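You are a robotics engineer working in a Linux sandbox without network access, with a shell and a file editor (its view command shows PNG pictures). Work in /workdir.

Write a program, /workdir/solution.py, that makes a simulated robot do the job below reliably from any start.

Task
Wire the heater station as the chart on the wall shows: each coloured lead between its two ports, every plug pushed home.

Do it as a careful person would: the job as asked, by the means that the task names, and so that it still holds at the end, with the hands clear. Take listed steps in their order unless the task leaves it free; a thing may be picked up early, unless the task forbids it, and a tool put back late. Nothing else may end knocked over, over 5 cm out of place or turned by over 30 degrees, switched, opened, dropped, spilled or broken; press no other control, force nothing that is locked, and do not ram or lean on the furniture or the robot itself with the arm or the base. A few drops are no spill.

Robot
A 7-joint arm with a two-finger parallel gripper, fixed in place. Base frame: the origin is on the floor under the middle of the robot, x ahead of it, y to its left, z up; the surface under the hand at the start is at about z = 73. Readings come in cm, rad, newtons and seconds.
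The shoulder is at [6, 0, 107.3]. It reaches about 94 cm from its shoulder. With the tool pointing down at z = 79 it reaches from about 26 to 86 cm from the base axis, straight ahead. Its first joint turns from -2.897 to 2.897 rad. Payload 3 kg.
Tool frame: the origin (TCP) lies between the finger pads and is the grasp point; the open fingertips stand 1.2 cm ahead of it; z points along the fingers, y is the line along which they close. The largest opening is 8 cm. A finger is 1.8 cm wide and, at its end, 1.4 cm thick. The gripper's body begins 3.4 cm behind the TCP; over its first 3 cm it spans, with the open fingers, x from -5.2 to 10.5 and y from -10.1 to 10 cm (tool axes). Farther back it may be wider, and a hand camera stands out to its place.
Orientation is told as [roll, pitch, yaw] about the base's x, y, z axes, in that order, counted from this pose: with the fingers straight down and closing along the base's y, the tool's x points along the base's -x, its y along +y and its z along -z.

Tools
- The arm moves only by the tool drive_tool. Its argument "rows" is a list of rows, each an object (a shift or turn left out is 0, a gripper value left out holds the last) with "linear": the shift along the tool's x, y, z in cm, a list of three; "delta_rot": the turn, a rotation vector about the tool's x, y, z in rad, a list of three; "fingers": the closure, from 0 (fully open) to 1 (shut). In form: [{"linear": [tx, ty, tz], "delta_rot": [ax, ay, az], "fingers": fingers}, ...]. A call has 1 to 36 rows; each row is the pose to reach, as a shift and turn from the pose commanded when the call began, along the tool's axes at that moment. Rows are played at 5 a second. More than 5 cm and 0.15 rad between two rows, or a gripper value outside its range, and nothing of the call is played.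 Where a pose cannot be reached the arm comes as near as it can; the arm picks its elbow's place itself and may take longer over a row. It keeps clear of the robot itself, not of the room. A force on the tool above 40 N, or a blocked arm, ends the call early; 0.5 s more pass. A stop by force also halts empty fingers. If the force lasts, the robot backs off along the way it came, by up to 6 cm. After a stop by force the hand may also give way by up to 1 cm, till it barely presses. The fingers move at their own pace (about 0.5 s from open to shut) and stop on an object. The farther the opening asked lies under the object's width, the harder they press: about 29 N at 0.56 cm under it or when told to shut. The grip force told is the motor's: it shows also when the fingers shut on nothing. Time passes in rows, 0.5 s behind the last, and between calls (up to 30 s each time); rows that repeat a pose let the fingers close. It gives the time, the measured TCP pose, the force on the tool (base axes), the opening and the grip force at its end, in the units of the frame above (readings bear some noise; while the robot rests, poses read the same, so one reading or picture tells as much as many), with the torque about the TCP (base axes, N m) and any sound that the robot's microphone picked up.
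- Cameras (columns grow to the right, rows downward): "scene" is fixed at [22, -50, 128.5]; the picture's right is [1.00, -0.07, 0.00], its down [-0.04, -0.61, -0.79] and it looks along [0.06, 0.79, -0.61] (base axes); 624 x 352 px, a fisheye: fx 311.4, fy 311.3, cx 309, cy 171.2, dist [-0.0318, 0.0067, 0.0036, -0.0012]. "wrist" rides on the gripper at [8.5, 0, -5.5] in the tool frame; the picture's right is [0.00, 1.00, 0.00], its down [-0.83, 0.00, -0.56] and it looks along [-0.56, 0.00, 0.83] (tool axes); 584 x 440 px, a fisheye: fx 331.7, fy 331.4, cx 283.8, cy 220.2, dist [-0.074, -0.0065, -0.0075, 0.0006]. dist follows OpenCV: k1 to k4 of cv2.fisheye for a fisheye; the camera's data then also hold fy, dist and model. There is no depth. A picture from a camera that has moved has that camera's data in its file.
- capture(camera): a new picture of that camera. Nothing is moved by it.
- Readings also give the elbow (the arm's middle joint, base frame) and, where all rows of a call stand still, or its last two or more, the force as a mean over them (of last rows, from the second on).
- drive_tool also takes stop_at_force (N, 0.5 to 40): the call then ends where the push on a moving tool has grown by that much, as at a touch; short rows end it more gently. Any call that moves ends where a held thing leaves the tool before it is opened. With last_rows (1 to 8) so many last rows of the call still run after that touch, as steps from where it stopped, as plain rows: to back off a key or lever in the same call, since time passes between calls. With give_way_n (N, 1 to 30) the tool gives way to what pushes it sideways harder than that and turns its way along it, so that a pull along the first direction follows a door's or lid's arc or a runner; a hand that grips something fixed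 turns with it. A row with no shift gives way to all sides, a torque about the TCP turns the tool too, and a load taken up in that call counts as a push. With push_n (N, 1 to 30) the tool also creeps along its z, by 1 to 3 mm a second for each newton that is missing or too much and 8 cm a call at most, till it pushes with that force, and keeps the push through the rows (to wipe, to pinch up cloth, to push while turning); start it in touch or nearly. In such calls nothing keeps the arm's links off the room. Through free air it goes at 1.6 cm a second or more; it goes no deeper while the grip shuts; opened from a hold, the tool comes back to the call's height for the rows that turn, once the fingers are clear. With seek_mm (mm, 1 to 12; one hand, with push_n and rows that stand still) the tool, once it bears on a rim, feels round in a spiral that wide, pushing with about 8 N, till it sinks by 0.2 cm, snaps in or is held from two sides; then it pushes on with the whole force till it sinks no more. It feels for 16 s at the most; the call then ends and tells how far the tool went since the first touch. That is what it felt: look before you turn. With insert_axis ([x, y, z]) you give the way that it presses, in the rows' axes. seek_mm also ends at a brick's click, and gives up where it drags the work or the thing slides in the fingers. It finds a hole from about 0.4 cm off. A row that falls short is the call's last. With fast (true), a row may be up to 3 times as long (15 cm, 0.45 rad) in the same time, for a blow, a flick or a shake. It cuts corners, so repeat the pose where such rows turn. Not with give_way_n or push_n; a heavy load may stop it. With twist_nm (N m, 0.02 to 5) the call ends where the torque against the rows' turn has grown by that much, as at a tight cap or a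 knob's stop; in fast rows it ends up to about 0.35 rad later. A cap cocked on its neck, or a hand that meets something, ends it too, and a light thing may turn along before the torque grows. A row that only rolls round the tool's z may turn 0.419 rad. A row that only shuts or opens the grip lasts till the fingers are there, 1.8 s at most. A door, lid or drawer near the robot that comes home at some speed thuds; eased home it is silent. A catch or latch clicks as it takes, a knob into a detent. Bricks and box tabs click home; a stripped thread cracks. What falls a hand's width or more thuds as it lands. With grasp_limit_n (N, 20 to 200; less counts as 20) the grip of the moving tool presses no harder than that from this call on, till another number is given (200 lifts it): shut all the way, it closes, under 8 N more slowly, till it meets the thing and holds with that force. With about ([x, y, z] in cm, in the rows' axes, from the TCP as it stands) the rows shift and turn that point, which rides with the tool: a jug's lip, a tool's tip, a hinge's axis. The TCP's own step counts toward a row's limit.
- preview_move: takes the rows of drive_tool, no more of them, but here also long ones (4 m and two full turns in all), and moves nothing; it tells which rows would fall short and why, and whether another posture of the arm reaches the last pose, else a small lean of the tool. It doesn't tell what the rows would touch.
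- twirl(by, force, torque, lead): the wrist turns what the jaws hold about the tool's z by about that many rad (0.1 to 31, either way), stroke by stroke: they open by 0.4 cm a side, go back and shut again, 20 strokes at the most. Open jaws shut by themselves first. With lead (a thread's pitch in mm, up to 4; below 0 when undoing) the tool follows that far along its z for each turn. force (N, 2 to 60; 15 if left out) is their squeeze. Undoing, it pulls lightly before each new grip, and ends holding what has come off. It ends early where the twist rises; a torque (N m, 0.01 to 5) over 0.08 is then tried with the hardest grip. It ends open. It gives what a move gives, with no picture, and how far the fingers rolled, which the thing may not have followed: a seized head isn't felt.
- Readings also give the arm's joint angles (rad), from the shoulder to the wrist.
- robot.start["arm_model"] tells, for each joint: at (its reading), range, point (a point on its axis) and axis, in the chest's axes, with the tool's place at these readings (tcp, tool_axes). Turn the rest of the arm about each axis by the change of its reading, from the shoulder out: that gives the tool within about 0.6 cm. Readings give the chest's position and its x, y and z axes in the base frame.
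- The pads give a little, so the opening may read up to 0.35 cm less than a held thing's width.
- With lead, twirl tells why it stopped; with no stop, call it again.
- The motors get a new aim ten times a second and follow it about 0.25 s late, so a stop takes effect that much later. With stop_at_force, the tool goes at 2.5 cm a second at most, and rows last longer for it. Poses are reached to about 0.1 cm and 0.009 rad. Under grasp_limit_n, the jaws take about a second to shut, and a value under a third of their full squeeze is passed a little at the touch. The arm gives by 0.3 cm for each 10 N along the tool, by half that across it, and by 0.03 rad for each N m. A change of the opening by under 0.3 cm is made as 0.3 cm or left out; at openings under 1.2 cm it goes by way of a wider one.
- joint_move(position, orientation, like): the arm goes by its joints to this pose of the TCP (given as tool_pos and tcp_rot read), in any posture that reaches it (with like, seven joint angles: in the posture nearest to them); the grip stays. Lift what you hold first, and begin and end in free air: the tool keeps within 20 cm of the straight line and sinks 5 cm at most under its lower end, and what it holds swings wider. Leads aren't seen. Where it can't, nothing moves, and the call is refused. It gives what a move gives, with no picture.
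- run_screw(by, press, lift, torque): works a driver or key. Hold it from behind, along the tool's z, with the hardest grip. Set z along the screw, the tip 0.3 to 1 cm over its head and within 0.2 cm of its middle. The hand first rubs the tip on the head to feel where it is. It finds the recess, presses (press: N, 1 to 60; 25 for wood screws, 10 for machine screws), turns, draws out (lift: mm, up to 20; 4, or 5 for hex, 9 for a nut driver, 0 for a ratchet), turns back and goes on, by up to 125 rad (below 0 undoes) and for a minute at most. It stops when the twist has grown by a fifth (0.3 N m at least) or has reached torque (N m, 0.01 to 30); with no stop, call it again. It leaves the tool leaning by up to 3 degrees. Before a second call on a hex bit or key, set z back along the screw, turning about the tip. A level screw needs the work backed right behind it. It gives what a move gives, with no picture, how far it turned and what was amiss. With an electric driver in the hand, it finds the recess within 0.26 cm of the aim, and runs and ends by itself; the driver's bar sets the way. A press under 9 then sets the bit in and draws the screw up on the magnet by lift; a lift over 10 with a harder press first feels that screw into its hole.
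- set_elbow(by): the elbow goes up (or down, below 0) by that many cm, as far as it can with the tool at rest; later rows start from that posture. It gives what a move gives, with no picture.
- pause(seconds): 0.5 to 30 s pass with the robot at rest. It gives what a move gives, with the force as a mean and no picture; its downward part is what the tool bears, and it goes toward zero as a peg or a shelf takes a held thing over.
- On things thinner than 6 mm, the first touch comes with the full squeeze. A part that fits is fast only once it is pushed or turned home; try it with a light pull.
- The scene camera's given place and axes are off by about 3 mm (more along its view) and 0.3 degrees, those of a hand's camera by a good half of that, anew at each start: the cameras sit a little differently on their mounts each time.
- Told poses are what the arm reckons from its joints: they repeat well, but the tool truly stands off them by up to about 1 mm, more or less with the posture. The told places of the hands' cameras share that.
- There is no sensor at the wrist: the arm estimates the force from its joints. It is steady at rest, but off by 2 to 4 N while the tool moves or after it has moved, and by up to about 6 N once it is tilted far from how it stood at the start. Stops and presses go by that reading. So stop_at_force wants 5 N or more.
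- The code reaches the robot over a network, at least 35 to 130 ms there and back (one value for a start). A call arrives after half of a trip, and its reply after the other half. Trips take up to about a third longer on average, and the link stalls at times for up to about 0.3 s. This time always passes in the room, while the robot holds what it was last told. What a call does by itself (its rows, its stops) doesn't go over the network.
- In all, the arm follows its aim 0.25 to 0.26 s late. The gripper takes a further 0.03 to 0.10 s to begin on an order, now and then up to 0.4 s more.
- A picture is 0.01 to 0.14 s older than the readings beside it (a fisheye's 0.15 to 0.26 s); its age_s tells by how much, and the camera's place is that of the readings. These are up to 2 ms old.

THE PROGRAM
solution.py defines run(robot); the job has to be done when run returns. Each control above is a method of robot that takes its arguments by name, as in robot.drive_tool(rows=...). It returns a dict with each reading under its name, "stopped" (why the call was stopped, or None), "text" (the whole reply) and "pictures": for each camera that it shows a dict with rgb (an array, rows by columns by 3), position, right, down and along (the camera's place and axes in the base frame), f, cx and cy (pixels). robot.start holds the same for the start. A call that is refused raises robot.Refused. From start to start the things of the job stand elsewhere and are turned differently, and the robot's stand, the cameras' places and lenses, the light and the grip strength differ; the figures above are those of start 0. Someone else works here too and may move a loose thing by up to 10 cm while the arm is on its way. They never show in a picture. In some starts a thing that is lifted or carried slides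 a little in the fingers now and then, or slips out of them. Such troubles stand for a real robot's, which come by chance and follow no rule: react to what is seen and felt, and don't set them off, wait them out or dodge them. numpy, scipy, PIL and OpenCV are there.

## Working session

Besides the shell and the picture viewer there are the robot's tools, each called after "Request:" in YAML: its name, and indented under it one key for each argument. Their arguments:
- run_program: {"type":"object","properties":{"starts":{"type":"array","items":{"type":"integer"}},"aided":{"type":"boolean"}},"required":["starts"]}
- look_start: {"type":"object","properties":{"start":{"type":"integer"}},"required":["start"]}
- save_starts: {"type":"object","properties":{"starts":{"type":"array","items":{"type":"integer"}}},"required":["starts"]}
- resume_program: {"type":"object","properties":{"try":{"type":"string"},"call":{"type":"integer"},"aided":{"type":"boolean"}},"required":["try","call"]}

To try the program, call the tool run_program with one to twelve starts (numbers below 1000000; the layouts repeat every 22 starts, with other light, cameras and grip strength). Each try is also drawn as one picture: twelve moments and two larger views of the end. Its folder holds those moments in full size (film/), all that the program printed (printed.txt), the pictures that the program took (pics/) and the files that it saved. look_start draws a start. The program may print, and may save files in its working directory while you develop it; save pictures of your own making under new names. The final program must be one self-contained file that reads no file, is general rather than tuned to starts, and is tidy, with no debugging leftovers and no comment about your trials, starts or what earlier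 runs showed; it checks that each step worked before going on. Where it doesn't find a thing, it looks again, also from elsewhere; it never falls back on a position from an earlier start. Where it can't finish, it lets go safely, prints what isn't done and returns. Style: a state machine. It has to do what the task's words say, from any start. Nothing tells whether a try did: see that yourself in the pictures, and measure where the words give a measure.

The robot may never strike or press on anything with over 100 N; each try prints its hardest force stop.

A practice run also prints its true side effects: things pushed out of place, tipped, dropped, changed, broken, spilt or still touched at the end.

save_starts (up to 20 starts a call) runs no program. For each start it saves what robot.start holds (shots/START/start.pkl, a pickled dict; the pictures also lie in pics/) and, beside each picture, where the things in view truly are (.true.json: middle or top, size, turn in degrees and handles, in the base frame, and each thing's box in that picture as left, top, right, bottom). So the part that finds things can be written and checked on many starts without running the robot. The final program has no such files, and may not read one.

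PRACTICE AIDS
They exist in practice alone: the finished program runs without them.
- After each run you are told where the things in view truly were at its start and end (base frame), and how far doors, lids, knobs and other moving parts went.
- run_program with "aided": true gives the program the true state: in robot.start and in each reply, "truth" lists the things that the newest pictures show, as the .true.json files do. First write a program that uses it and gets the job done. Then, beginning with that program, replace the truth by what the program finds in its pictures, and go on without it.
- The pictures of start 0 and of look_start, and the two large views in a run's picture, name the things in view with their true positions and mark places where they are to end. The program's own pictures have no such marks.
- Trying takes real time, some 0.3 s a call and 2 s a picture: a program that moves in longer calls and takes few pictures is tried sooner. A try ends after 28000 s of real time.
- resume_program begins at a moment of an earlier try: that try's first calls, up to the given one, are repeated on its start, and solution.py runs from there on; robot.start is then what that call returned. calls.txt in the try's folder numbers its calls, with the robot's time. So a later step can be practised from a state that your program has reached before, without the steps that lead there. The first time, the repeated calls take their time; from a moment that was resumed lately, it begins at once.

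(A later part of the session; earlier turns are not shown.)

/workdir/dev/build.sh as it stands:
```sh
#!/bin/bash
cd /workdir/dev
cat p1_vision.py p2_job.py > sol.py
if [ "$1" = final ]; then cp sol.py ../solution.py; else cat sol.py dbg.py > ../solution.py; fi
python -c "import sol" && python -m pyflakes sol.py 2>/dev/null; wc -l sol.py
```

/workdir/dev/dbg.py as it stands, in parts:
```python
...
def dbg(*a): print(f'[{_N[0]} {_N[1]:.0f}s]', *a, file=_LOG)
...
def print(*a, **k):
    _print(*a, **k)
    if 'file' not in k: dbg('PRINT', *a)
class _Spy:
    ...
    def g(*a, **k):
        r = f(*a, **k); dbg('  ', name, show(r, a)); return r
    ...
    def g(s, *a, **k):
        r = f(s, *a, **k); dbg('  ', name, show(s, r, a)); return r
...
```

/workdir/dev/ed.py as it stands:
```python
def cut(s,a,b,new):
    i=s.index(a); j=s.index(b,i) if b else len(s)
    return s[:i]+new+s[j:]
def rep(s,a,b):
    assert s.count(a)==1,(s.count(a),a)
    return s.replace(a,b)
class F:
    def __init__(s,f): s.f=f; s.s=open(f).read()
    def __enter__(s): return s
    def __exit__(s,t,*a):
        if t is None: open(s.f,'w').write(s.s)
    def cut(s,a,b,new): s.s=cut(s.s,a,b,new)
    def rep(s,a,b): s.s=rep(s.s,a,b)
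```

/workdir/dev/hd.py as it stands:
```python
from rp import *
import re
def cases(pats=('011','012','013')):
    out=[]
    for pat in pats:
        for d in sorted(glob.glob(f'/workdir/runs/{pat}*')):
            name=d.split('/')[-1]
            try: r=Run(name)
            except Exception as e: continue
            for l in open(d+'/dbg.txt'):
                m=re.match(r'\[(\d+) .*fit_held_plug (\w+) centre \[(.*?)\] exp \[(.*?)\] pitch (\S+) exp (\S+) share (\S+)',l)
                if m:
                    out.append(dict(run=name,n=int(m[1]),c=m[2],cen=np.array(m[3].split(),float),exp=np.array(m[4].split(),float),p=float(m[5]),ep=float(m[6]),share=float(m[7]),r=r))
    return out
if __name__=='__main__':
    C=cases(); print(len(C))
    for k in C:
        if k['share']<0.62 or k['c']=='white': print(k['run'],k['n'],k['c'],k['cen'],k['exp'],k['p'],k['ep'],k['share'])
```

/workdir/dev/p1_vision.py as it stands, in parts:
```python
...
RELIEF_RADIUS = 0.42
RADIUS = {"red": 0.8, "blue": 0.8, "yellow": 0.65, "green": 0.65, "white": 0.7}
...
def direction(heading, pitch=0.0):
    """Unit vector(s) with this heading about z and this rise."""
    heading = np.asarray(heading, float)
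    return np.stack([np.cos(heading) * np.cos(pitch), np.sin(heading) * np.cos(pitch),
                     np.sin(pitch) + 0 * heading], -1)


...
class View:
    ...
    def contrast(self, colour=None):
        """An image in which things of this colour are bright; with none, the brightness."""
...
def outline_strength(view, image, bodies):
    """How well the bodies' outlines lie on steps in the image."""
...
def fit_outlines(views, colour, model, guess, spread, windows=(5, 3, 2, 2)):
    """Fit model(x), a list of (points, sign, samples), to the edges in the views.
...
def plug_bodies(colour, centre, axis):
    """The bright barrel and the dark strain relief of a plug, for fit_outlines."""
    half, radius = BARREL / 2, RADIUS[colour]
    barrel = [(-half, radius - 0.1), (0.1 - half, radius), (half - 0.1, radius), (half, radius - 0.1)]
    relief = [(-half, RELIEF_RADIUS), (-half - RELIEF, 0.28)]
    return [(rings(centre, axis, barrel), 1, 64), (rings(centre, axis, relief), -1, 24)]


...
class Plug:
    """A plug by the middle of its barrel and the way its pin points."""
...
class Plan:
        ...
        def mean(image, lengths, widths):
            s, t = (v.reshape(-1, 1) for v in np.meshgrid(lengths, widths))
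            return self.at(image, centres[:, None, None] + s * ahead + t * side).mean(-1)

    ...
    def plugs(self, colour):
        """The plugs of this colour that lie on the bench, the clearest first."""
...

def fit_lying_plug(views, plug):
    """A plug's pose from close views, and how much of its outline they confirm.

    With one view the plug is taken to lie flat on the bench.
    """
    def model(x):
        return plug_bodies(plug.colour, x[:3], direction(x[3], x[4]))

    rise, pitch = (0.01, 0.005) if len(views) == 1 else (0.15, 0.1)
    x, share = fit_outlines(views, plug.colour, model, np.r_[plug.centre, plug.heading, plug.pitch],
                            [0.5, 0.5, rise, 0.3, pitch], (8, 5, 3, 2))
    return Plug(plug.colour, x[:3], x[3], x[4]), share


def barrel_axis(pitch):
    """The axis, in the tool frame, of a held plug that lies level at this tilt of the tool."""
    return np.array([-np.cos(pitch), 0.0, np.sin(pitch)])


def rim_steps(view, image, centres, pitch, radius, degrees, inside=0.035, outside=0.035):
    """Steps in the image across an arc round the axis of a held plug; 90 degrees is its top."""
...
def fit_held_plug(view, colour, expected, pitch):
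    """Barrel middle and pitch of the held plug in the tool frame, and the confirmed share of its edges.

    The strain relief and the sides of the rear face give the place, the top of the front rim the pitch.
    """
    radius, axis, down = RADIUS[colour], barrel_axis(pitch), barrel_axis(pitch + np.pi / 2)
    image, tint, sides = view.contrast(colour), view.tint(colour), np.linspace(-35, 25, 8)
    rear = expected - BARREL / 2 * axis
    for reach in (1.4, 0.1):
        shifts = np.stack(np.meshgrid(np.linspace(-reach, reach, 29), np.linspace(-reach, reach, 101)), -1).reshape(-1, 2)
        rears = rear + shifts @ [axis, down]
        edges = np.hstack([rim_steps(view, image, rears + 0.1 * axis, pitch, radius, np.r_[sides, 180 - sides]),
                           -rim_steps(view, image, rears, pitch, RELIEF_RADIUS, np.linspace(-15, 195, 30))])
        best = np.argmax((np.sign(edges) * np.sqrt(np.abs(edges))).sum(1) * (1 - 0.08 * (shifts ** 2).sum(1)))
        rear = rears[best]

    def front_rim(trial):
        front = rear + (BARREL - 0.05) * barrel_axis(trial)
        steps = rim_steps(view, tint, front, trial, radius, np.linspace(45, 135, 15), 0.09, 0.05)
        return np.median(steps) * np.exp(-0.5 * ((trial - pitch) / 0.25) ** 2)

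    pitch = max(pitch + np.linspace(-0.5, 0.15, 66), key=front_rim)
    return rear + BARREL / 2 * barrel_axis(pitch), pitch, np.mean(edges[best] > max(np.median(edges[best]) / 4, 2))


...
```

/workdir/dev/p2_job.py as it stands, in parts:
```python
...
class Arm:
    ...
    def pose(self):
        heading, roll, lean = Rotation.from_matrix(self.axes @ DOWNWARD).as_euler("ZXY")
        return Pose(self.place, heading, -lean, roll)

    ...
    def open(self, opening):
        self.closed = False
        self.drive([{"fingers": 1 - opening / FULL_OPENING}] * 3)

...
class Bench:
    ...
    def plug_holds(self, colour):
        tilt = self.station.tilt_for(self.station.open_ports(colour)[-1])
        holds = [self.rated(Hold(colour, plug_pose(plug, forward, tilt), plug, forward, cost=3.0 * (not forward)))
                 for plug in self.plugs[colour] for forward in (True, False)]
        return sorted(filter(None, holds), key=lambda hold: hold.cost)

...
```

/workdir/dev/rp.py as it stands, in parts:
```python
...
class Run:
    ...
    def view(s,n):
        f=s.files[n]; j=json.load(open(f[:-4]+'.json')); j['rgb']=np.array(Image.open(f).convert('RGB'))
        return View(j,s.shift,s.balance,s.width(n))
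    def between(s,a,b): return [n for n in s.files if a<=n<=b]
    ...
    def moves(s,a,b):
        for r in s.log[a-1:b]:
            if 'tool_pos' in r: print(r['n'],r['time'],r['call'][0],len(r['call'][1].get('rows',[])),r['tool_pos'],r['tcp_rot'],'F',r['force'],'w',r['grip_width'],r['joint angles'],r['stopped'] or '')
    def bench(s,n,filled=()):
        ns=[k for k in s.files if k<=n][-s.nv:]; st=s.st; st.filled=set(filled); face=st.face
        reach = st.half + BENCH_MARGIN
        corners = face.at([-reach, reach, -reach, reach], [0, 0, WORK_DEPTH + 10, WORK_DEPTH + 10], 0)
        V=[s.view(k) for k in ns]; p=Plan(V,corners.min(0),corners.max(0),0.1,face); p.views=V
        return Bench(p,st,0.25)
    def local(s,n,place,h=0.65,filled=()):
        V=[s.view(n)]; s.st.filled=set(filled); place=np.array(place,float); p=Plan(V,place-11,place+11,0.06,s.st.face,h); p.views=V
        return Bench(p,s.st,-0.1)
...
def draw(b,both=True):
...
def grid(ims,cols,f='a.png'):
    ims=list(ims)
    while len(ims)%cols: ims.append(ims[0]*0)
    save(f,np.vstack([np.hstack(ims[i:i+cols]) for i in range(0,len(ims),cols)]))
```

View /workdir/dev/a.png

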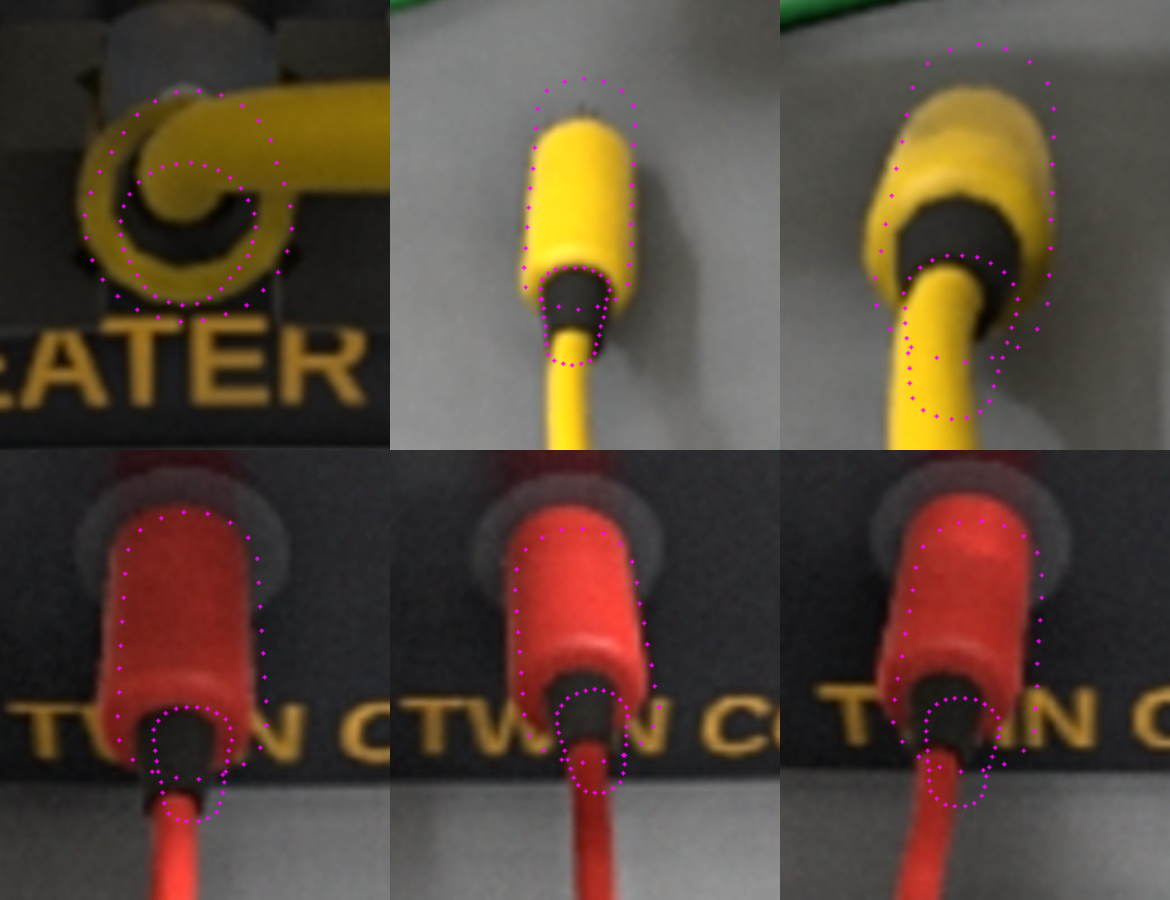

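```bash
cd /workdir/dev && python - <<'E'
from rp import *
ims=[]
for name,n,place,c,filled in (('014_start15',179,(60,36,74),'yellow',[2]),('014_start15',271,(64,38,74),'yellow',[2]),('014_start3',317,(65,36,74),'green',[1,2]),('014_start16',715,(51,-49,74),'blue',[0,1,2,3,6,7,8]),('014_start15',484,(44,-36,74),'blue',[1,2,6,7])):
    r=Run(name); k=r.between(n-6,n)[-1]; b=r.local(k,place,RADIUS[c],filled); ims.append(cv2.resize(np.ascontiguousarray(draw(b)),None,fx=.7,fy=.7,interpolation=cv2.INTER_AREA))
    print(name,k,[(p.centre,round(np.degrees(p.heading)),round(p.score,2)) for p in b.plugs[c]],[(round(np.degrees(h.pose.heading)),round(h.cost,1)) for h in b.plug_holds(c)])
grid(ims,5)
r=Run('014_start3'); 
for q in r.log[526:550]:
    if 'tool_pos' in q and len(q['call'][1].get('rows',[0]*5))>4: print(q['n'],q['call'][0],q['tool_pos'],round(np.degrees(q['tcp_rot'][2])),q['joint angles'])
E
```

```text
014_start15 179 [(array([60.3 , 36.29, 73.65]), 83, np.float32(1.6))] []
014_start15 271 [(array([63.36, 38.75, 73.65]), 130, np.float32(1.6))] [(310, np.float64(7.5))]
014_start3 317 [(array([70.35, 35.71, 73.65]), -83, np.float32(1.6)), (array([65.55, 35.  , 73.65]), -85, np.float32(1.6))] [(95, np.float64(3.0))]
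014_start16 715 [(array([ 50.14, -49.41,  73.8 ]), -157, np.float32(1.6))] [(-157, np.float64(3.0)), (23, np.float64(3.0))]
014_start15 484 [(array([ 45.14, -31.61,  73.8 ]), 75, np.float32(1.51)), (array([ 44.43, -35.59,  73.8 ]), -110, np.float32(1.15))] [(-110, np.float64(2.3)), (70, np.float64(5.6)), (255, np.float64(6.2))]
527 drive_tool [39.56, 32.7, 99.96] 138 [0.319, -0.108, 0.342, 2.382, 0.463, 0.983, -2.04]
528 drive_tool [39.51, 32.72, 86.65] 138 [0.339, 0.187, 0.361, 2.45, 0.487, 0.632, -2.131]
533 set_elbow [39.69, 32.5, 78.1] 142 [0.298, 0.438, 0.393, 2.41, 0.417, 0.44, -2.203]
534 pause [39.7, 32.5, 78.1] 142 [0.298, 0.438, 0.393, 2.41, 0.417, 0.44, -2.201]
545 drive_tool [42.27, 24.63, 122.27] 113 [0.119, -0.424, 0.264, 2.124, 0.459, 1.457, -1.67]
546 drive_tool [55.74, 30.32, 122.29] -37 [-0.955, -0.274, 1.449, 1.749, -0.047, 1.278, 1.159]
548 drive_tool [68.98, 6.56, 83.37] -21 [-2.419, -0.642, 2.583, 2.087, 0.466, 0.237, 0.239]
549 drive_tool [70.64, 6.68, 83.02] 0 [-2.506, -0.663, 2.665, 2.009, 0.806, 0.26, -0.457]
```

View /workdir/dev/a.png

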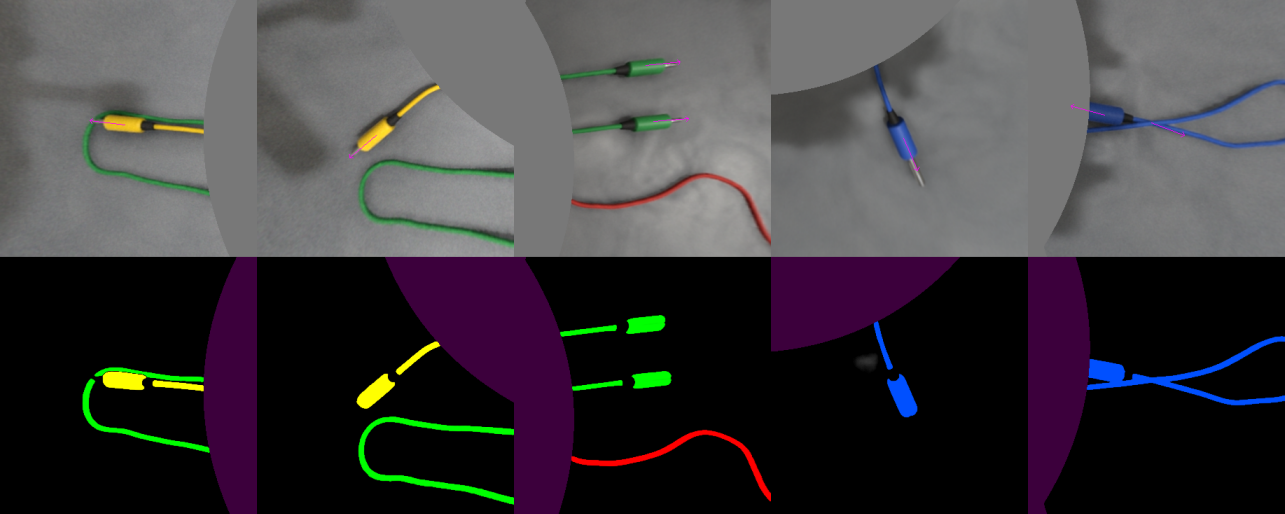

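```bash
cd /workdir/dev && awk -F'[][ ]' '$2>=660 && $2<=730' ../runs/014_start15/dbg.txt | grep -v "elbow\|pause" | cut -c1-260; python - <<'E'
from rp import *
r=Run('014_start15'); r.moves(674,686)
ns=[n for n in r.files]; 
import re
S=[int(l[1:].split()[0]) for l in open(r.dir+'/dbg.txt') if 'look_over' in l and 640<int(l[1:].split()[0])<740]
grid([cv2.resize(np.ascontiguousarray(draw(r.bench(n,[0,1,2,3,6,7]),False)),None,fx=.8,fy=.8,interpolation=cv2.INTER_AREA) for n in S],1)
E
grep -l "heard: thud" ../runs/01*/dbg.txt
```

```text
[660 1152s]    look_over_bench blue:(43 -27 h98 s1.6),(45 -31 h78 s1.4) white:(52 2 h-77 s1.5),(47 1 h-78 s1.5)
[661 1152s] SURVEY -> GRASP blue cord fwd=False [ 46.84 -44.53  74.51] h -61 cost 15.8 o 2.8 port None cpu 1.4
[673 1173s]    sink_to 0.02 [ 46.97 -44.5   74.53] j [-0.661, 0.721, -0.18, 2.147, -0.218, -0.056, 0.536]
[674 1175s] GRASP -> LAY_ASIDE w 0.26 fz 0 -1 -0 1 -1 -1 cpu 0.5
[674 1175s]    lane [ 41.71 -32.17  36.8   13.87]
[680 1213s] LAY_ASIDE -> SURVEY  cpu 0.1
[685 1221s]     drive_tool stopped: None heard: thud [51.82, -35.39, 104.93] [0.0, -0.3, 2.1] 7.99 [-0.098, 0.206, -0.572, 1.878, 0.024, 1.201, -0.677]
[692 1229s]    look_over_bench blue:(49 -39 h-70 s1.6),(52 -38 h-65 s1.6) white:(51 2 h-78 s1.5),(47 1 h-78 s1.5)
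[693 1229s] SURVEY -> GRASP blue cord fwd=False [ 41.94 -27.96  74.51] h 129 cost 19.8 o 2.8 port None cpu 1.7
[695 1238s]     joint_move stopped: None heard: None [42.17, -27.98, 100.04] [0.7, 0.9, 1.7] 7.99 [-0.408, 0.016, -0.278, 2.196, 0.077, 1.279, -2.974]
[708 1258s]    sink_to 0.06 [ 41.74 -27.33  74.57] j [-0.475, 0.538, -0.176, 2.267, 0.272, 0.703, -3.142]
[709 1260s] GRASP -> LAY_ASIDE w 0.22 fz 0 -0 -1 -2 -1 -1 cpu 0.6
[709 1260s]    lane [ 41.71 -32.17  36.8   13.87]
[715 1296s] LAY_ASIDE -> SURVEY  cpu 0.1
[729 1314s]    look_over_bench blue:(40 -29 h132 s1.6),(41 -21 h102 s1.6) white:(51 2 h-78 s1.5),(47 1 h-78 s1.5)
[730 1314s] SURVEY -> GRASP blue plug fwd=True [ 40.7  -21.49  74.58] h 102 cost 0.0 o 2.8 port 8 cpu 0.8
674 1174.8 drive_tool 4 [46.97, -44.5, 74.53] [0.002, -0.353, -1.095] F [-0.2, 2.2, 1.7] w 0.26 [-0.661, 0.721, -0.18, 2.147, -0.218, -0.056, 0.536] 
676 1194.8 drive_tool 13 [45.91, -40.29, 122.25] [-0.004, -0.344, -0.719] F [0.1, 1.3, 0.5] w 0.26 [-0.845, -0.188, 0.045, 1.998, 0.038, 0.988, -0.094] 
677 1201.5 drive_tool 30 [37.86, 4.88, 122.4] [-0.002, -0.354, 1.672] F [2.1, 2.3, 1.5] w 0.26 [-0.061, -0.733, -0.005, 2.361, 0.346, 1.573, -1.747] 
678 1209.2 drive_tool 36 [41.79, -32.35, 79.09] [0.0, -0.347, 1.679] F [0.6, 1.4, 3.8] w 0.26 [-0.374, 0.494, -0.401, 2.213, 0.567, 0.833, -2.899] 
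679 1211.8 drive_tool 10 [41.75, -32.1, 75.29] [0.0, -0.347, 1.679] F [1.2, 1.6, 3.2] w 0.26 [-0.407, 0.585, -0.351, 2.19, 0.625, 0.771, -2.943] 
680 1213.1 drive_tool 3 [41.75, -32.1, 75.29] [0.0, -0.347, 1.679] F [1.2, 1.7, 3.1] w 2.85 [-0.407, 0.585, -0.351, 2.19, 0.625, 0.771, -2.943] 
681 1214.5 drive_tool 4 [41.73, -32.08, 86.97] [0.001, -0.346, 1.679] F [0.1, -0.1, 0.4] w 2.85 [-0.347, 0.295, -0.449, 2.25, 0.419, 0.949, -2.777] 
682 1215.3 set_elbow 0 [41.72, -32.11, 87.05] [0.0, -0.347, 1.679] F [0.8, 1.3, 0.6] w 2.85 [-0.349, 0.295, -0.449, 2.25, 0.419, 0.953, -2.777] 
683 1216.4 pause 0 [41.72, -32.11, 87.05] [0.0, -0.347, 1.679] F [0.8, 1.2, 0.5] w 2.85 [-0.349, 0.295, -0.449, 2.25, 0.419, 0.953, -2.777] 
684 1220.0 drive_tool 15 [51.82, -35.38, 104.9] [-0.001, 0.143, 0.002] F [0.0, 0.0, 1.7] w 2.85 [-0.098, 0.208, -0.572, 1.878, 0.024, 1.201, -0.677] 
685 1221.4 drive_tool 3 [51.82, -35.39, 104.93] [-0.001, 0.143, 0.002] F [0.0, -0.3, 2.1] w 7.99 [-0.098, 0.206, -0.572, 1.878, 0.024, 1.201, -0.677] 
../runs/014_start15/dbg.txt
```

View /workdir/dev/a.png

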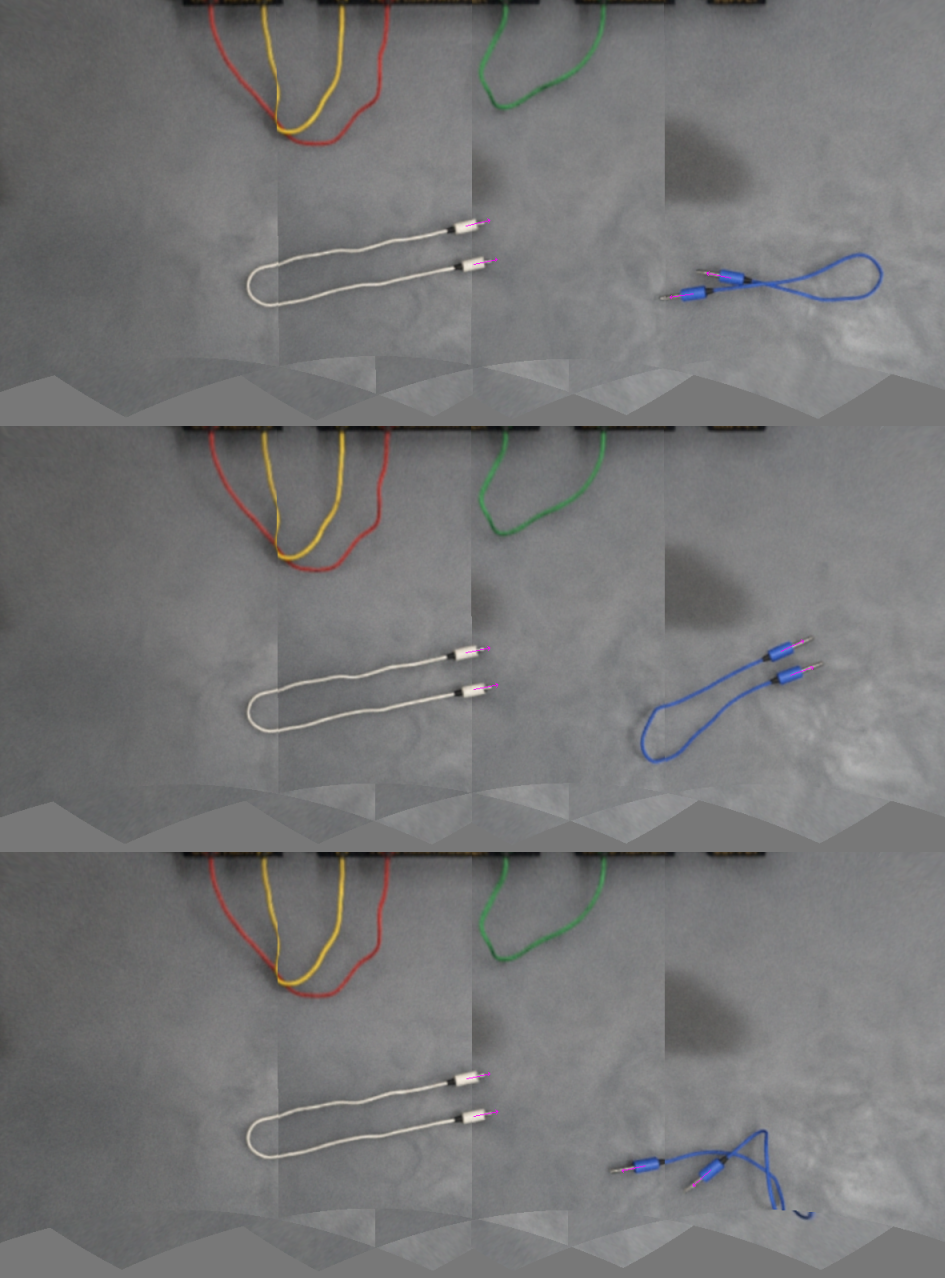

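```bash
cd /workdir/dev && python - <<'E'
from ed import *
with F('p1_vision.py') as f:
    f.cut('def fit_lying_plug(','def barrel_axis(','''def fit_lying_plug(views, plug):
    """A plug's pose from close views, and how much of its outline they confirm.

    With one view the plug is taken to lie flat; with more, its cord may prop it up.
    """
    def model(x):
        return plug_bodies(plug.colour, x[:3], direction(x[3], x[4]))

    guess, spread = np.r_[plug.centre, plug.heading, 0.0], [0.5, 0.5, 0.01, 0.3, 0.005]
    if len(views) > 1:
        ray, images = views[0].place - plug.centre, [view.contrast(plug.colour) for view in views]
        guesses = [np.r_[plug.centre + rise * ray / ray[2] + shift * plug.axis, plug.heading, pitch]
                   for rise, shift, pitch in product((0, 0.2, 0.4, 0.6, 0.9), (-0.3, 0, 0.3), np.arange(-0.45, 0.2, 0.15))]
        guess = max(guesses, key=lambda x: sum(outline_strength(*seen, model(x)) for seen in zip(views, images)))
        spread = [0.5, 0.5, 0.15, 0.3, 0.1]
    x, share = fit_outlines(views, plug.colour, model, guess, spread, (8, 5, 3, 2))
    return Plug(plug.colour, x[:3], x[3], x[4]), share


''')
    f.rep('''np.mean(edges[best] > max(np.median(edges[best]) / 4, 2))''','''np.mean(relief[best] > max(np.median(relief[best]) / 4, 2))''')
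    f.rep('''        edges = np.hstack([rim_steps(view, image, rears + 0.1 * axis, pitch, radius, np.r_[sides, 180 - sides]),
                           -rim_steps(view, image, rears, pitch, RELIEF_RADIUS, np.linspace(-15, 195, 30))])
''','''        relief = -rim_steps(view, image, rears, pitch, RELIEF_RADIUS, np.linspace(-15, 195, 30))
        edges = np.hstack([relief, rim_steps(view, image, rears + 0.1 * axis, pitch, radius, np.r_[sides, 180 - sides])])
''')
    f.rep('and the confirmed share of its edges.','and the share of its relief that shows.')
    f.rep('pitch + np.linspace(-0.5, 0.15, 66)','pitch + np.linspace(-0.5, 0.25, 76)')
E
./build.sh; cat > t9.py <<'E'
from rp import *
import re,sys,os,time
rows=[]
for name in sorted(os.listdir('../runs')):
    if name[:3] not in sys.argv[1:]: continue
    r=Run(name); L=open(r.dir+'/dbg.txt').read().split('\n'); last=None
    for k,l in enumerate(L):
        m=re.match(r'\[(\d+).*fit_lying_plug (\w+) \[(.*?)\] h (\S+) p (\S+) share (\S+) from \[(.*?)\] (\S+)',l)
        if not m or m[1]==last: continue
        last=m[1]; n=int(m[1]); V=[r.view(q) for q in [q for q in r.files if q<=n][-2:]]
        p,share=fit_lying_plug(V,Plug(m[2],np.array(m[7].split(),float),np.radians(float(m[8]))))
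        nx=next((x for x in L[k+1:] if 'fit_held' in x or 'SURVEY' in x),''); g=re.search(r'pitch (\S+) exp (\S+)',nx)
        d=p.centre-np.array(m[3].split(),float)
        if share<0.55 or float(m[6])<0.5 or np.abs(d).max()>0.1 or abs(np.degrees(p.pitch))>8:
            print(name,n,m[2],'old p',m[5],m[6],'new p %.1f z %.2f s %.2f'%(np.degrees(p.pitch),p.centre[2]-73-RADIUS[m[2]],share),d,'held',g and g.groups())
        rows.append(share)
print(len(rows))
E
time python t9.py 013 014; cat > t12.py <<'E'
from hd import *
C=cases(('012','013','014')); print(len(C))
for k in C:
    v=k['r'].view(k['n'])
    cen,p,share=fit_held_plug(v,k['c'],k['exp'],np.radians(k['ep']))
    if share<0.95 or abs(np.degrees(p)-k['p'])>1.5 and k['share']>.5: print(k['run'],k['n'],k['c'],'old',k['cen'][::2],k['p'],k['share'],'new',cen[::2],round(np.degrees(p),1),round(share,2),'exp',k['exp'][::2],k['ep'])
E
python t12.py
```

```text
1577 sol.py
013_start10 91 white old p -4.9 0.48 new p -7.8 z 0.13 s 0.48 [0.02 0.04 0.09] held None
013_start10 205 green old p -3.7 0.52 new p -7.7 z -0.17 s 0.50 [-0.15  0.5   0.16] held ('19.4', '20.0')
013_start10 296 green old p -1.0 0.70 new p -2.4 z -0.13 s 0.55 [-0.17  0.22 -0.1 ] held ('19.4', '20.5')
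013_start10 350 blue old p 0.3 0.77 new p -7.7 z 0.07 s 0.58 [-0.01 -0.04  0.17] held ('19.3', '19.8')
013_start10 474 blue old p -2.3 0.78 new p 1.8 z -0.11 s 0.58 [ 0.12 -0.19 -0.03] held None
013_start10 504 blue old p -10.0 0.89 new p -10.0 z 0.08 s 0.89 [ 0.01 -0.    0.  ] held ('23.7', '25.4')
013_start10 702 red old p -1.6 0.77 new p -6.5 z 0.10 s 0.55 [0.03 0.11 0.17] held ('20.2', '20.8')
013_start10 882 white old p -0.0 0.73 new p -7.1 z 0.16 s 0.72 [ 0.   -0.04  0.17] held ('18.9', '20.0')
013_start13 63 white old p -0.2 0.44 new p -5.5 z 0.15 s 0.36 [-0.05  0.08  0.15] held None
013_start13 100 blue old p -5.0 0.42 new p -7.9 z 0.10 s 0.36 [-0.28  0.56  0.34] held None
013_start13 135 yellow old p -0.6 0.77 new p -8.4 z 0.14 s 0.52 [ 0.03 -0.03  0.17] held ('18.0', '20.3')
013_start13 194 yellow old p 1.0 0.62 new p -8.4 z 0.11 s 0.42 [-0.06 -0.3   0.31] held ('18.3', '20.0')
013_start13 316 red old p -0.3 0.66 new p -6.7 z -0.13 s 0.62 [-0.05  0.15 -0.12] held ('19.0', '20.2')
013_start13 377 green old p 0.6 0.48 new p -7.8 z 0.15 s 0.45 [-0.22  0.34  0.37] held ('20.0', '20.0')
013_start13 433 green old p -0.8 0.50 new p -8.0 z 0.09 s 0.52 [0.02 0.05 0.12] held ('18.7', '20.4')
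013_start13 698 white old p 0.5 0.52 new p -7.5 z 0.18 s 0.44 [-0.04  0.04  0.19] held ('19.8', '19.8')
013_start14 103 blue old p 0.6 0.56 new p -8.4 z 0.13 s 0.45 [-0.05  0.33  0.33] held None
013_start14 138 yellow old p -1.1 0.78 new p -8.3 z 0.01 s 0.48 [-0.08  0.06  0.01] held ('18.2', '20.5')
013_start14 394 red old p -1.0 0.62 new p -8.2 z 0.21 s 0.55 [ 0.01 -0.09  0.19] held ('18.8', '20.5')
013_start14 455 green old p -0.9 0.70 new p -8.2 z 0.14 s 0.55 [-0.06  0.    0.17] held ('19.9', '20.5')
013_start14 509 green old p -2.9 0.56 new p -3.1 z -0.15 s 0.52 [0.   0.01 0.01] held ('22.6', '21.5')
013_start14 557 blue old p 0.6 0.52 new p -8.6 z 0.14 s 0.48 [0.07 0.42 0.37] held ('20.0', '20.0')
013_start14 619 blue old p -0.7 0.73 new p -8.8 z 0.20 s 0.48 [0.04 0.13 0.24] held ('19.8', '20.3')
013_start14 677 white old p -5.6 0.42 new p -5.6 z 0.03 s 0.42 [-0.    0.01  0.01] held ('21.4', '28.3')
013_start17 69 white old p -0.4 0.47 new p -5.3 z 0.11 s 0.39 [-0.03  0.06  0.13] held None
013_start17 108 blue old p -0.5 0.66 new p -25.7 z 0.61 s 0.38 [0.02 0.16 0.66] held None
013_start17 144 yellow old p -1.2 0.75 new p -5.9 z -0.09 s 0.59 [-0.15  0.4  -0.11] held ('14.3', '20.6')
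013_start17 526 green old p -0.9 0.70 new p -7.7 z 0.08 s 0.61 [ 0.   -0.02  0.13] held ('18.7', '20.5')
013_start17 648 blue old p -4.5 0.59 new p -24.9 z 0.68 s 0.34 [0.1  0.14 0.58] held ('20.5', '22.2')
013_start17 766 white old p 0.5 0.42 new p -6.9 z 0.17 s 0.39 [0.09 0.31 0.28] held ('25.0', '25.0')
013_start17 857 white old p -9.9 0.77 new p -10.1 z 0.21 s 0.77 [ 0.01 -0.01  0.  ] held ('23.0', '25.3')
013_start17 898 white old p -9.5 0.73 new p -9.6 z 0.22 s 0.73 [ 0.01 -0.02  0.02] held ('31.2', '24.9')
013_start17 939 white old p -8.9 0.73 new p -9.1 z 0.18 s 0.75 [ 0.01 -0.02  0.02] held ('24.4', '24.4')
013_start17 980 white old p -9.3 0.72 new p -9.6 z 0.17 s 0.73 [ 0.01 -0.02  0.02] held ('23.6', '24.8')
013_start17 1021 white old p -9.6 0.73 new p -9.8 z 0.20 s 0.73 [ 0.01 -0.02  0.02] held ('30.7', '25.0')
013_start17 1062 white old p -9.3 0.75 new p -9.5 z 0.20 s 0.73 [ 0.01 -0.01  0.  ] held ('24.2', '24.8')
013_start19 140 yellow old p -0.5 0.73 new p -5.3 z 0.06 s 0.67 [-0.01 -0.05  0.13] held ('19.7', '20.2')
013_start19 286 red old p 0.3 0.55 new p -1.1 z -0.04 s 0.64 [0.   0.3  0.17] held ('19.4', '20.0')
013_start19 525 blue old p -0.3 0.78 new p -25.7 z 0.61 s 0.33 [-0.08 -0.16  0.67] held ('19.0', '20.1')
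013_start21 148 green old p -6.0 0.61 new p -22.6 z 0.56 s 0.39 [0.08 0.14 0.49] held ('21.9', '23.0')
013_start21 293 blue old p 1.5 0.58 new p -9.1 z 0.18 s 0.48 [0.04 0.37 0.38] held ('20.0', '20.0')
013_start21 349 blue old p -1.9 0.45 new p -22.8 z 0.53 s 0.19 [-0.12  0.17  0.56] held ('18.6', '20.9')
013_start21 465 yellow old p 0.2 0.75 new p -7.3 z 0.08 s 0.61 [0.01 0.01 0.15] held ('19.3', '19.9')
013_start21 645 white old p -4.9 0.44 new p -5.1 z 0.08 s 0.44 [0.   0.01 0.01] held ('21.6', '27.9')
014_start11 61 white old p -2.5 0.34 new p -6.2 z 0.02 s 0.47 [-0.09  0.12  0.03] held None
014_start11 98 blue old p -0.5 0.56 new p -7.3 z 0.08 s 0.47 [-0.04  0.08  0.17] held None
014_start11 133 red old p -0.1 0.77 new p -8.4 z 0.11 s 0.55 [-0.06 -0.07  0.2 ] held None
014_start11 167 yellow old p -0.4 0.83 new p -7.1 z 0.01 s 0.69 [0.01 0.03 0.13] held None
014_start11 203 green old p -1.1 0.69 new p -8.0 z 0.08 s 0.48 [0.02 0.06 0.17] held ('16.6', '20.6')
014_start11 255 green old p -1.2 0.75 new p -4.6 z -0.07 s 0.62 [-0.21  0.11 -0.05] held ('18.9', '20.6')
014_start11 309 yellow old p -4.5 0.66 new p -7.0 z 0.03 s 0.55 [-0.19  0.52  0.31] held ('19.4', '20.0')
014_start12 98 green old p -4.5 0.48 new p -7.6 z 0.04 s 0.50 [-0.18  0.41  0.28] held ('20.0', '20.0')
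014_start12 154 green old p -0.7 0.66 new p -5.2 z -0.16 s 0.62 [ 0.    0.16 -0.13] held ('20.3', '20.3')
014_start12 206 blue old p -5.3 0.47 new p -7.9 z 0.11 s 0.52 [-0.1   0.49  0.28] held ('17.5', '22.7')
014_start12 265 blue old p 0.3 0.47 new p -6.8 z 0.13 s 0.50 [0.13 0.23 0.27] held ('21.0', '19.9')
014_start12 357 yellow old p -0.5 0.70 new p -22.6 z 0.52 s 0.50 [-0.1  -0.07  0.56] held ('20.3', '20.3')
014_start12 411 yellow old p -0.6 0.72 new p -7.3 z 0.13 s 0.59 [-0.03 -0.07  0.18] held ('18.0', '20.3')
014_start12 463 red old p -6.0 0.56 new p -7.0 z 0.12 s 0.64 [-0.04 -0.29  0.16] held ('22.4', '23.0')
014_start12 579 white old p -4.5 0.39 new p -7.2 z 0.10 s 0.34 [-0.01  0.04  0.09] held ('20.6', '20.0')
014_start15 290 yellow old p -0.7 0.78 new p -5.9 z 0.09 s 0.66 [ 0.02 -0.02  0.11] held ('18.6', '20.3')
014_start15 344 green old p -1.3 0.56 new p -4.9 z -0.04 s 0.36 [ 0.01 -0.19 -0.01] held ('19.5', '20.6')
014_start15 435 green old p -8.6 0.80 new p -8.6 z 0.10 s 0.80 [ 0. -0.  0.] held ('24.3', '24.3')
014_start15 545 red old p 0.5 0.59 new p -8.0 z 0.18 s 0.48 [0.17 0.37 0.36] held ('20.3', '19.7')
014_start15 738 blue old p -0.6 0.64 new p -3.7 z 0.08 s 0.67 [ 0.02 -0.05  0.1 ] held ('19.7', '20.3')
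014_start15 797 blue old p -9.5 0.59 new p -10.5 z 0.21 s 0.70 [ 0.02 -0.28  0.14] held ('25.0', '25.0')
014_start15 862 white old p -0.7 0.58 new p -5.8 z 0.10 s 0.45 [-0.01  0.02  0.11] held ('20.4', '20.4')
014_start15 978 white old p 3.7 0.56 new p -27.9 z 0.95 s 0.16 [ 0.29 -0.13  0.88] held ('22.1', '18.1')
014_start16 63 blue old p -0.5 0.67 new p -8.3 z 0.17 s 0.48 [-0.07  0.08  0.22] held None
014_start16 189 yellow old p -0.2 0.23 new p -18.7 z 0.22 s 0.42 [ 0.67 -0.64  0.18] held ('25.7', '20.0')
014_start16 340 yellow old p -0.1 0.73 new p -7.2 z 0.10 s 0.58 [-0.02 -0.03  0.15] held ('17.2', '20.1')
014_start16 552 green old p -0.7 0.72 new p -8.2 z -0.07 s 0.50 [-0.1   0.08 -0.04] held ('11.7', '20.3')
014_start16 612 green old p -2.2 0.66 new p -24.4 z 0.57 s 0.47 [ 0.06 -0.13  0.6 ] held ('20.5', '21.1')
014_start16 739 blue old p 0.6 0.58 new p -8.1 z 0.16 s 0.47 [0.33 0.12 0.34] held ('19.7', '19.7')
014_start16 801 white old p -3.3 0.45 new p -6.2 z 0.10 s 0.39 [-0.01  0.07  0.11] held ('15.9', '21.7')
014_start18 64 white old p -3.3 0.30 new p -5.4 z 0.07 s 0.30 [-0.11  0.62  0.29] held None
014_start18 103 red old p -0.7 0.75 new p -24.4 z 0.58 s 0.39 [-0.01 -0.17  0.63] held None
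014_start18 182 green old p -2.7 0.59 new p -4.9 z 0.16 s 0.42 [0.24 0.59 0.36] held ('21.9', '21.3')
014_start18 327 yellow old p -0.7 0.77 new p -5.6 z 0.10 s 0.66 [ 0.   -0.01  0.1 ] held ('18.6', '20.4')
014_start18 503 red old p -1.0 0.62 new p -7.0 z -0.13 s 0.59 [-0.08  0.17 -0.15] held ('19.3', '20.5')
014_start19 411 green old p -0.5 0.66 new p -5.6 z 0.04 s 0.59 [ 0.01 -0.    0.11] held ('19.7', '20.2')
014_start19 469 green old p -3.0 0.53 new p -3.1 z -0.01 s 0.52 [-0.   -0.01  0.  ] held ('20.4', '21.5')
014_start19 643 white old p -4.0 0.52 new p -7.7 z 0.11 s 0.44 [-0.04  0.06  0.11] held ('17.4', '22.0')
014_start19 750 white old p -0.4 0.67 new p -3.4 z 0.14 s 0.67 [ 0.14 -0.04  0.14] held ('19.6', '20.2')
014_start2 178 green old p -1.2 0.48 new p -8.1 z -0.11 s 0.45 [-0.05 -0.11 -0.07] held ('18.9', '20.6')
014_start2 316 green old p -0.9 0.72 new p -7.4 z 0.20 s 0.56 [ 0.04 -0.03  0.17] held ('19.9', '20.4')
014_start2 433 yellow old p -0.3 0.58 new p -9.2 z 0.04 s 0.25 [0.01 0.1  0.02] held ('19.0', '20.2')
014_start2 492 red old p -0.6 0.69 new p -6.2 z 0.12 s 0.56 [-0.08  0.03  0.15] held ('19.2', '20.3')
014_start2 557 red old p -9.2 0.36 new p -10.3 z 0.22 s 0.59 [ 0.09 -0.34  0.17] held ('28.6', '20.0')
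014_start2 652 blue old p -0.5 0.64 new p -8.3 z 0.15 s 0.53 [0.02 0.11 0.22] held ('19.7', '20.2')
014_start20 61 white old p -5.9 0.42 new p -6.0 z 0.06 s 0.42 [0.   0.01 0.01] held None
014_start20 400 green old p -1.1 0.67 new p -8.1 z 0.09 s 0.58 [ 0.   -0.02  0.16] held ('16.6', '20.6')
014_start20 511 red old p -0.7 0.67 new p -8.2 z 0.12 s 0.53 [ 0.05 -0.05  0.18] held ('18.6', '20.3')
014_start20 571 blue old p -0.8 0.56 new p -8.9 z 0.12 s 0.50 [ 0.01 -0.05  0.18] held ('19.2', '20.4')
014_start3 70 white old p -5.7 0.45 new p -5.9 z -0.02 s 0.47 [-0.01  0.    0.01] held None
014_start3 177 yellow old p -0.5 0.81 new p -7.8 z -0.03 s 0.58 [-0.03 -0.04  0.17] held ('18.9', '20.0')
014_start3 264 yellow old p -0.6 0.73 new p -5.7 z -0.05 s 0.69 [ 0.01 -0.02  0.11] held ('19.2', '20.3')
014_start3 360 green old p 2.0 0.89 new p -21.6 z 0.00 s 0.42 [-0.03  0.01  0.27] held None
014_start3 396 green old p -0.7 0.80 new p -8.1 z 0.01 s 0.55 [-0.01 -0.04  0.17] held ('18.1', '20.4')
014_start3 450 green old p -0.9 0.64 new p -6.0 z -0.03 s 0.56 [ 0.02 -0.01  0.11] held ('19.9', '20.4')
014_start3 683 blue old p -0.1 0.17 new p -8.3 z 0.30 s 0.41 [-0.12  0.49  0.39] held ('19.4', '20.0')
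014_start3 740 blue old p -0.8 0.69 new p -8.7 z 0.10 s 0.52 [ 0.05 -0.08  0.2 ] held ('19.2', '20.4')
014_start3 853 white old p -0.3 0.14 new p -7.6 z -0.06 s 0.25 [0.   0.02 0.09] held ('20.0', '20.0')
014_start6 146 green old p -5.4 0.55 new p -25.3 z 0.49 s 0.44 [ 0.09 -0.11  0.44] held ('22.7', '22.7')
014_start6 316 yellow old p -0.6 0.77 new p -7.4 z 0.06 s 0.58 [-0.   -0.    0.14] held ('19.7', '20.3')
014_start6 367 yellow old p -0.5 0.75 new p -7.9 z 0.18 s 0.53 [-0.05 -0.06  0.2 ] held ('19.1', '20.3')
014_start6 482 red old p -0.5 0.67 new p -7.9 z 0.12 s 0.53 [ 0.04 -0.04  0.17] held ('19.1', '20.2')
014_start6 539 blue old p -0.9 0.64 new p -8.3 z 0.15 s 0.53 [-0.02 -0.07  0.18] held None
014_start6 599 blue old p -0.5 0.75 new p -28.3 z 0.50 s 0.27 [-0.06 -0.    0.54] held ('19.7', '20.2')
014_start6 660 blue old p -0.4 0.69 new p -6.8 z 0.07 s 0.56 [ 0.03 -0.02  0.14] held ('19.6', '20.2')
014_start6 718 white old p -5.6 0.47 new p -5.9 z 0.10 s 0.47 [0.   0.02 0.01] held ('17.1', '22.8')
014_start6 769 white old p -0.3 0.44 new p -24.1 z 0.52 s 0.45 [-0.01 -0.1   0.56] held ('20.1', '20.1')
014_start8 102 green old p 2.4 0.53 new p 2.3 z 0.00 s 0.52 [ 0.01  0.01 -0.01] held None
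014_start8 281 red old p -6.0 0.64 new p -11.7 z 0.32 s 0.52 [ 0.01 -0.12  0.18] held ('21.3', '23.0')
014_start8 405 green old p -2.2 0.22 new p -5.9 z 0.16 s 0.44 [-0.1   0.48  0.34] held ('23.4', '20.0')
014_start8 489 green old p -0.8 0.69 new p -7.8 z 0.01 s 0.53 [-0.06  0.07  0.01] held ('19.3', '20.4')
014_start8 543 blue old p -0.4 0.47 new p -26.9 z 0.67 s 0.27 [-0.14  0.09  0.63] held ('19.6', '20.2')
014_start8 663 white old p -4.9 0.45 new p -5.1 z -0.05 s 0.45 [0.01 0.01 0.01] held ('17.3', '22.4')
014_start9 68 blue old p 0.3 0.53 new p -7.9 z 0.18 s 0.48 [-0.05  0.31  0.29] held None
014_start9 103 yellow old p -0.6 0.75 new p -6.1 z 0.09 s 0.62 [-0.    0.    0.12] held ('18.6', '20.3')
014_start9 281 red old p -0.6 0.73 new p -7.5 z 0.19 s 0.45 [0.04 0.12 0.21] held ('19.7', '20.3')
014_start9 625 blue old p 1.2 0.56 new p -7.9 z 0.21 s 0.45 [0.44 0.23 0.4 ] held ('20.5', '19.4')
014_start9 683 white old p -5.4 0.31 new p -5.5 z 0.15 s 0.31 [-0.01  0.03  0.03] held ('20.6', '20.0')
231
246
012_start4 690 white old [0.73 1.07] 28.4 0.58 new [0.85 1.08] 31.8 1.0 exp [-0.02  1.36] 21.5
014_start16 202 yellow old [-0.36  0.72] 25.7 0.76 new [-0.34  0.7 ] 25.7 0.77 exp [-0.35  1.11] 20.0
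real	1m11.715s
user	1m11.096s
sys	0m0.378s
```

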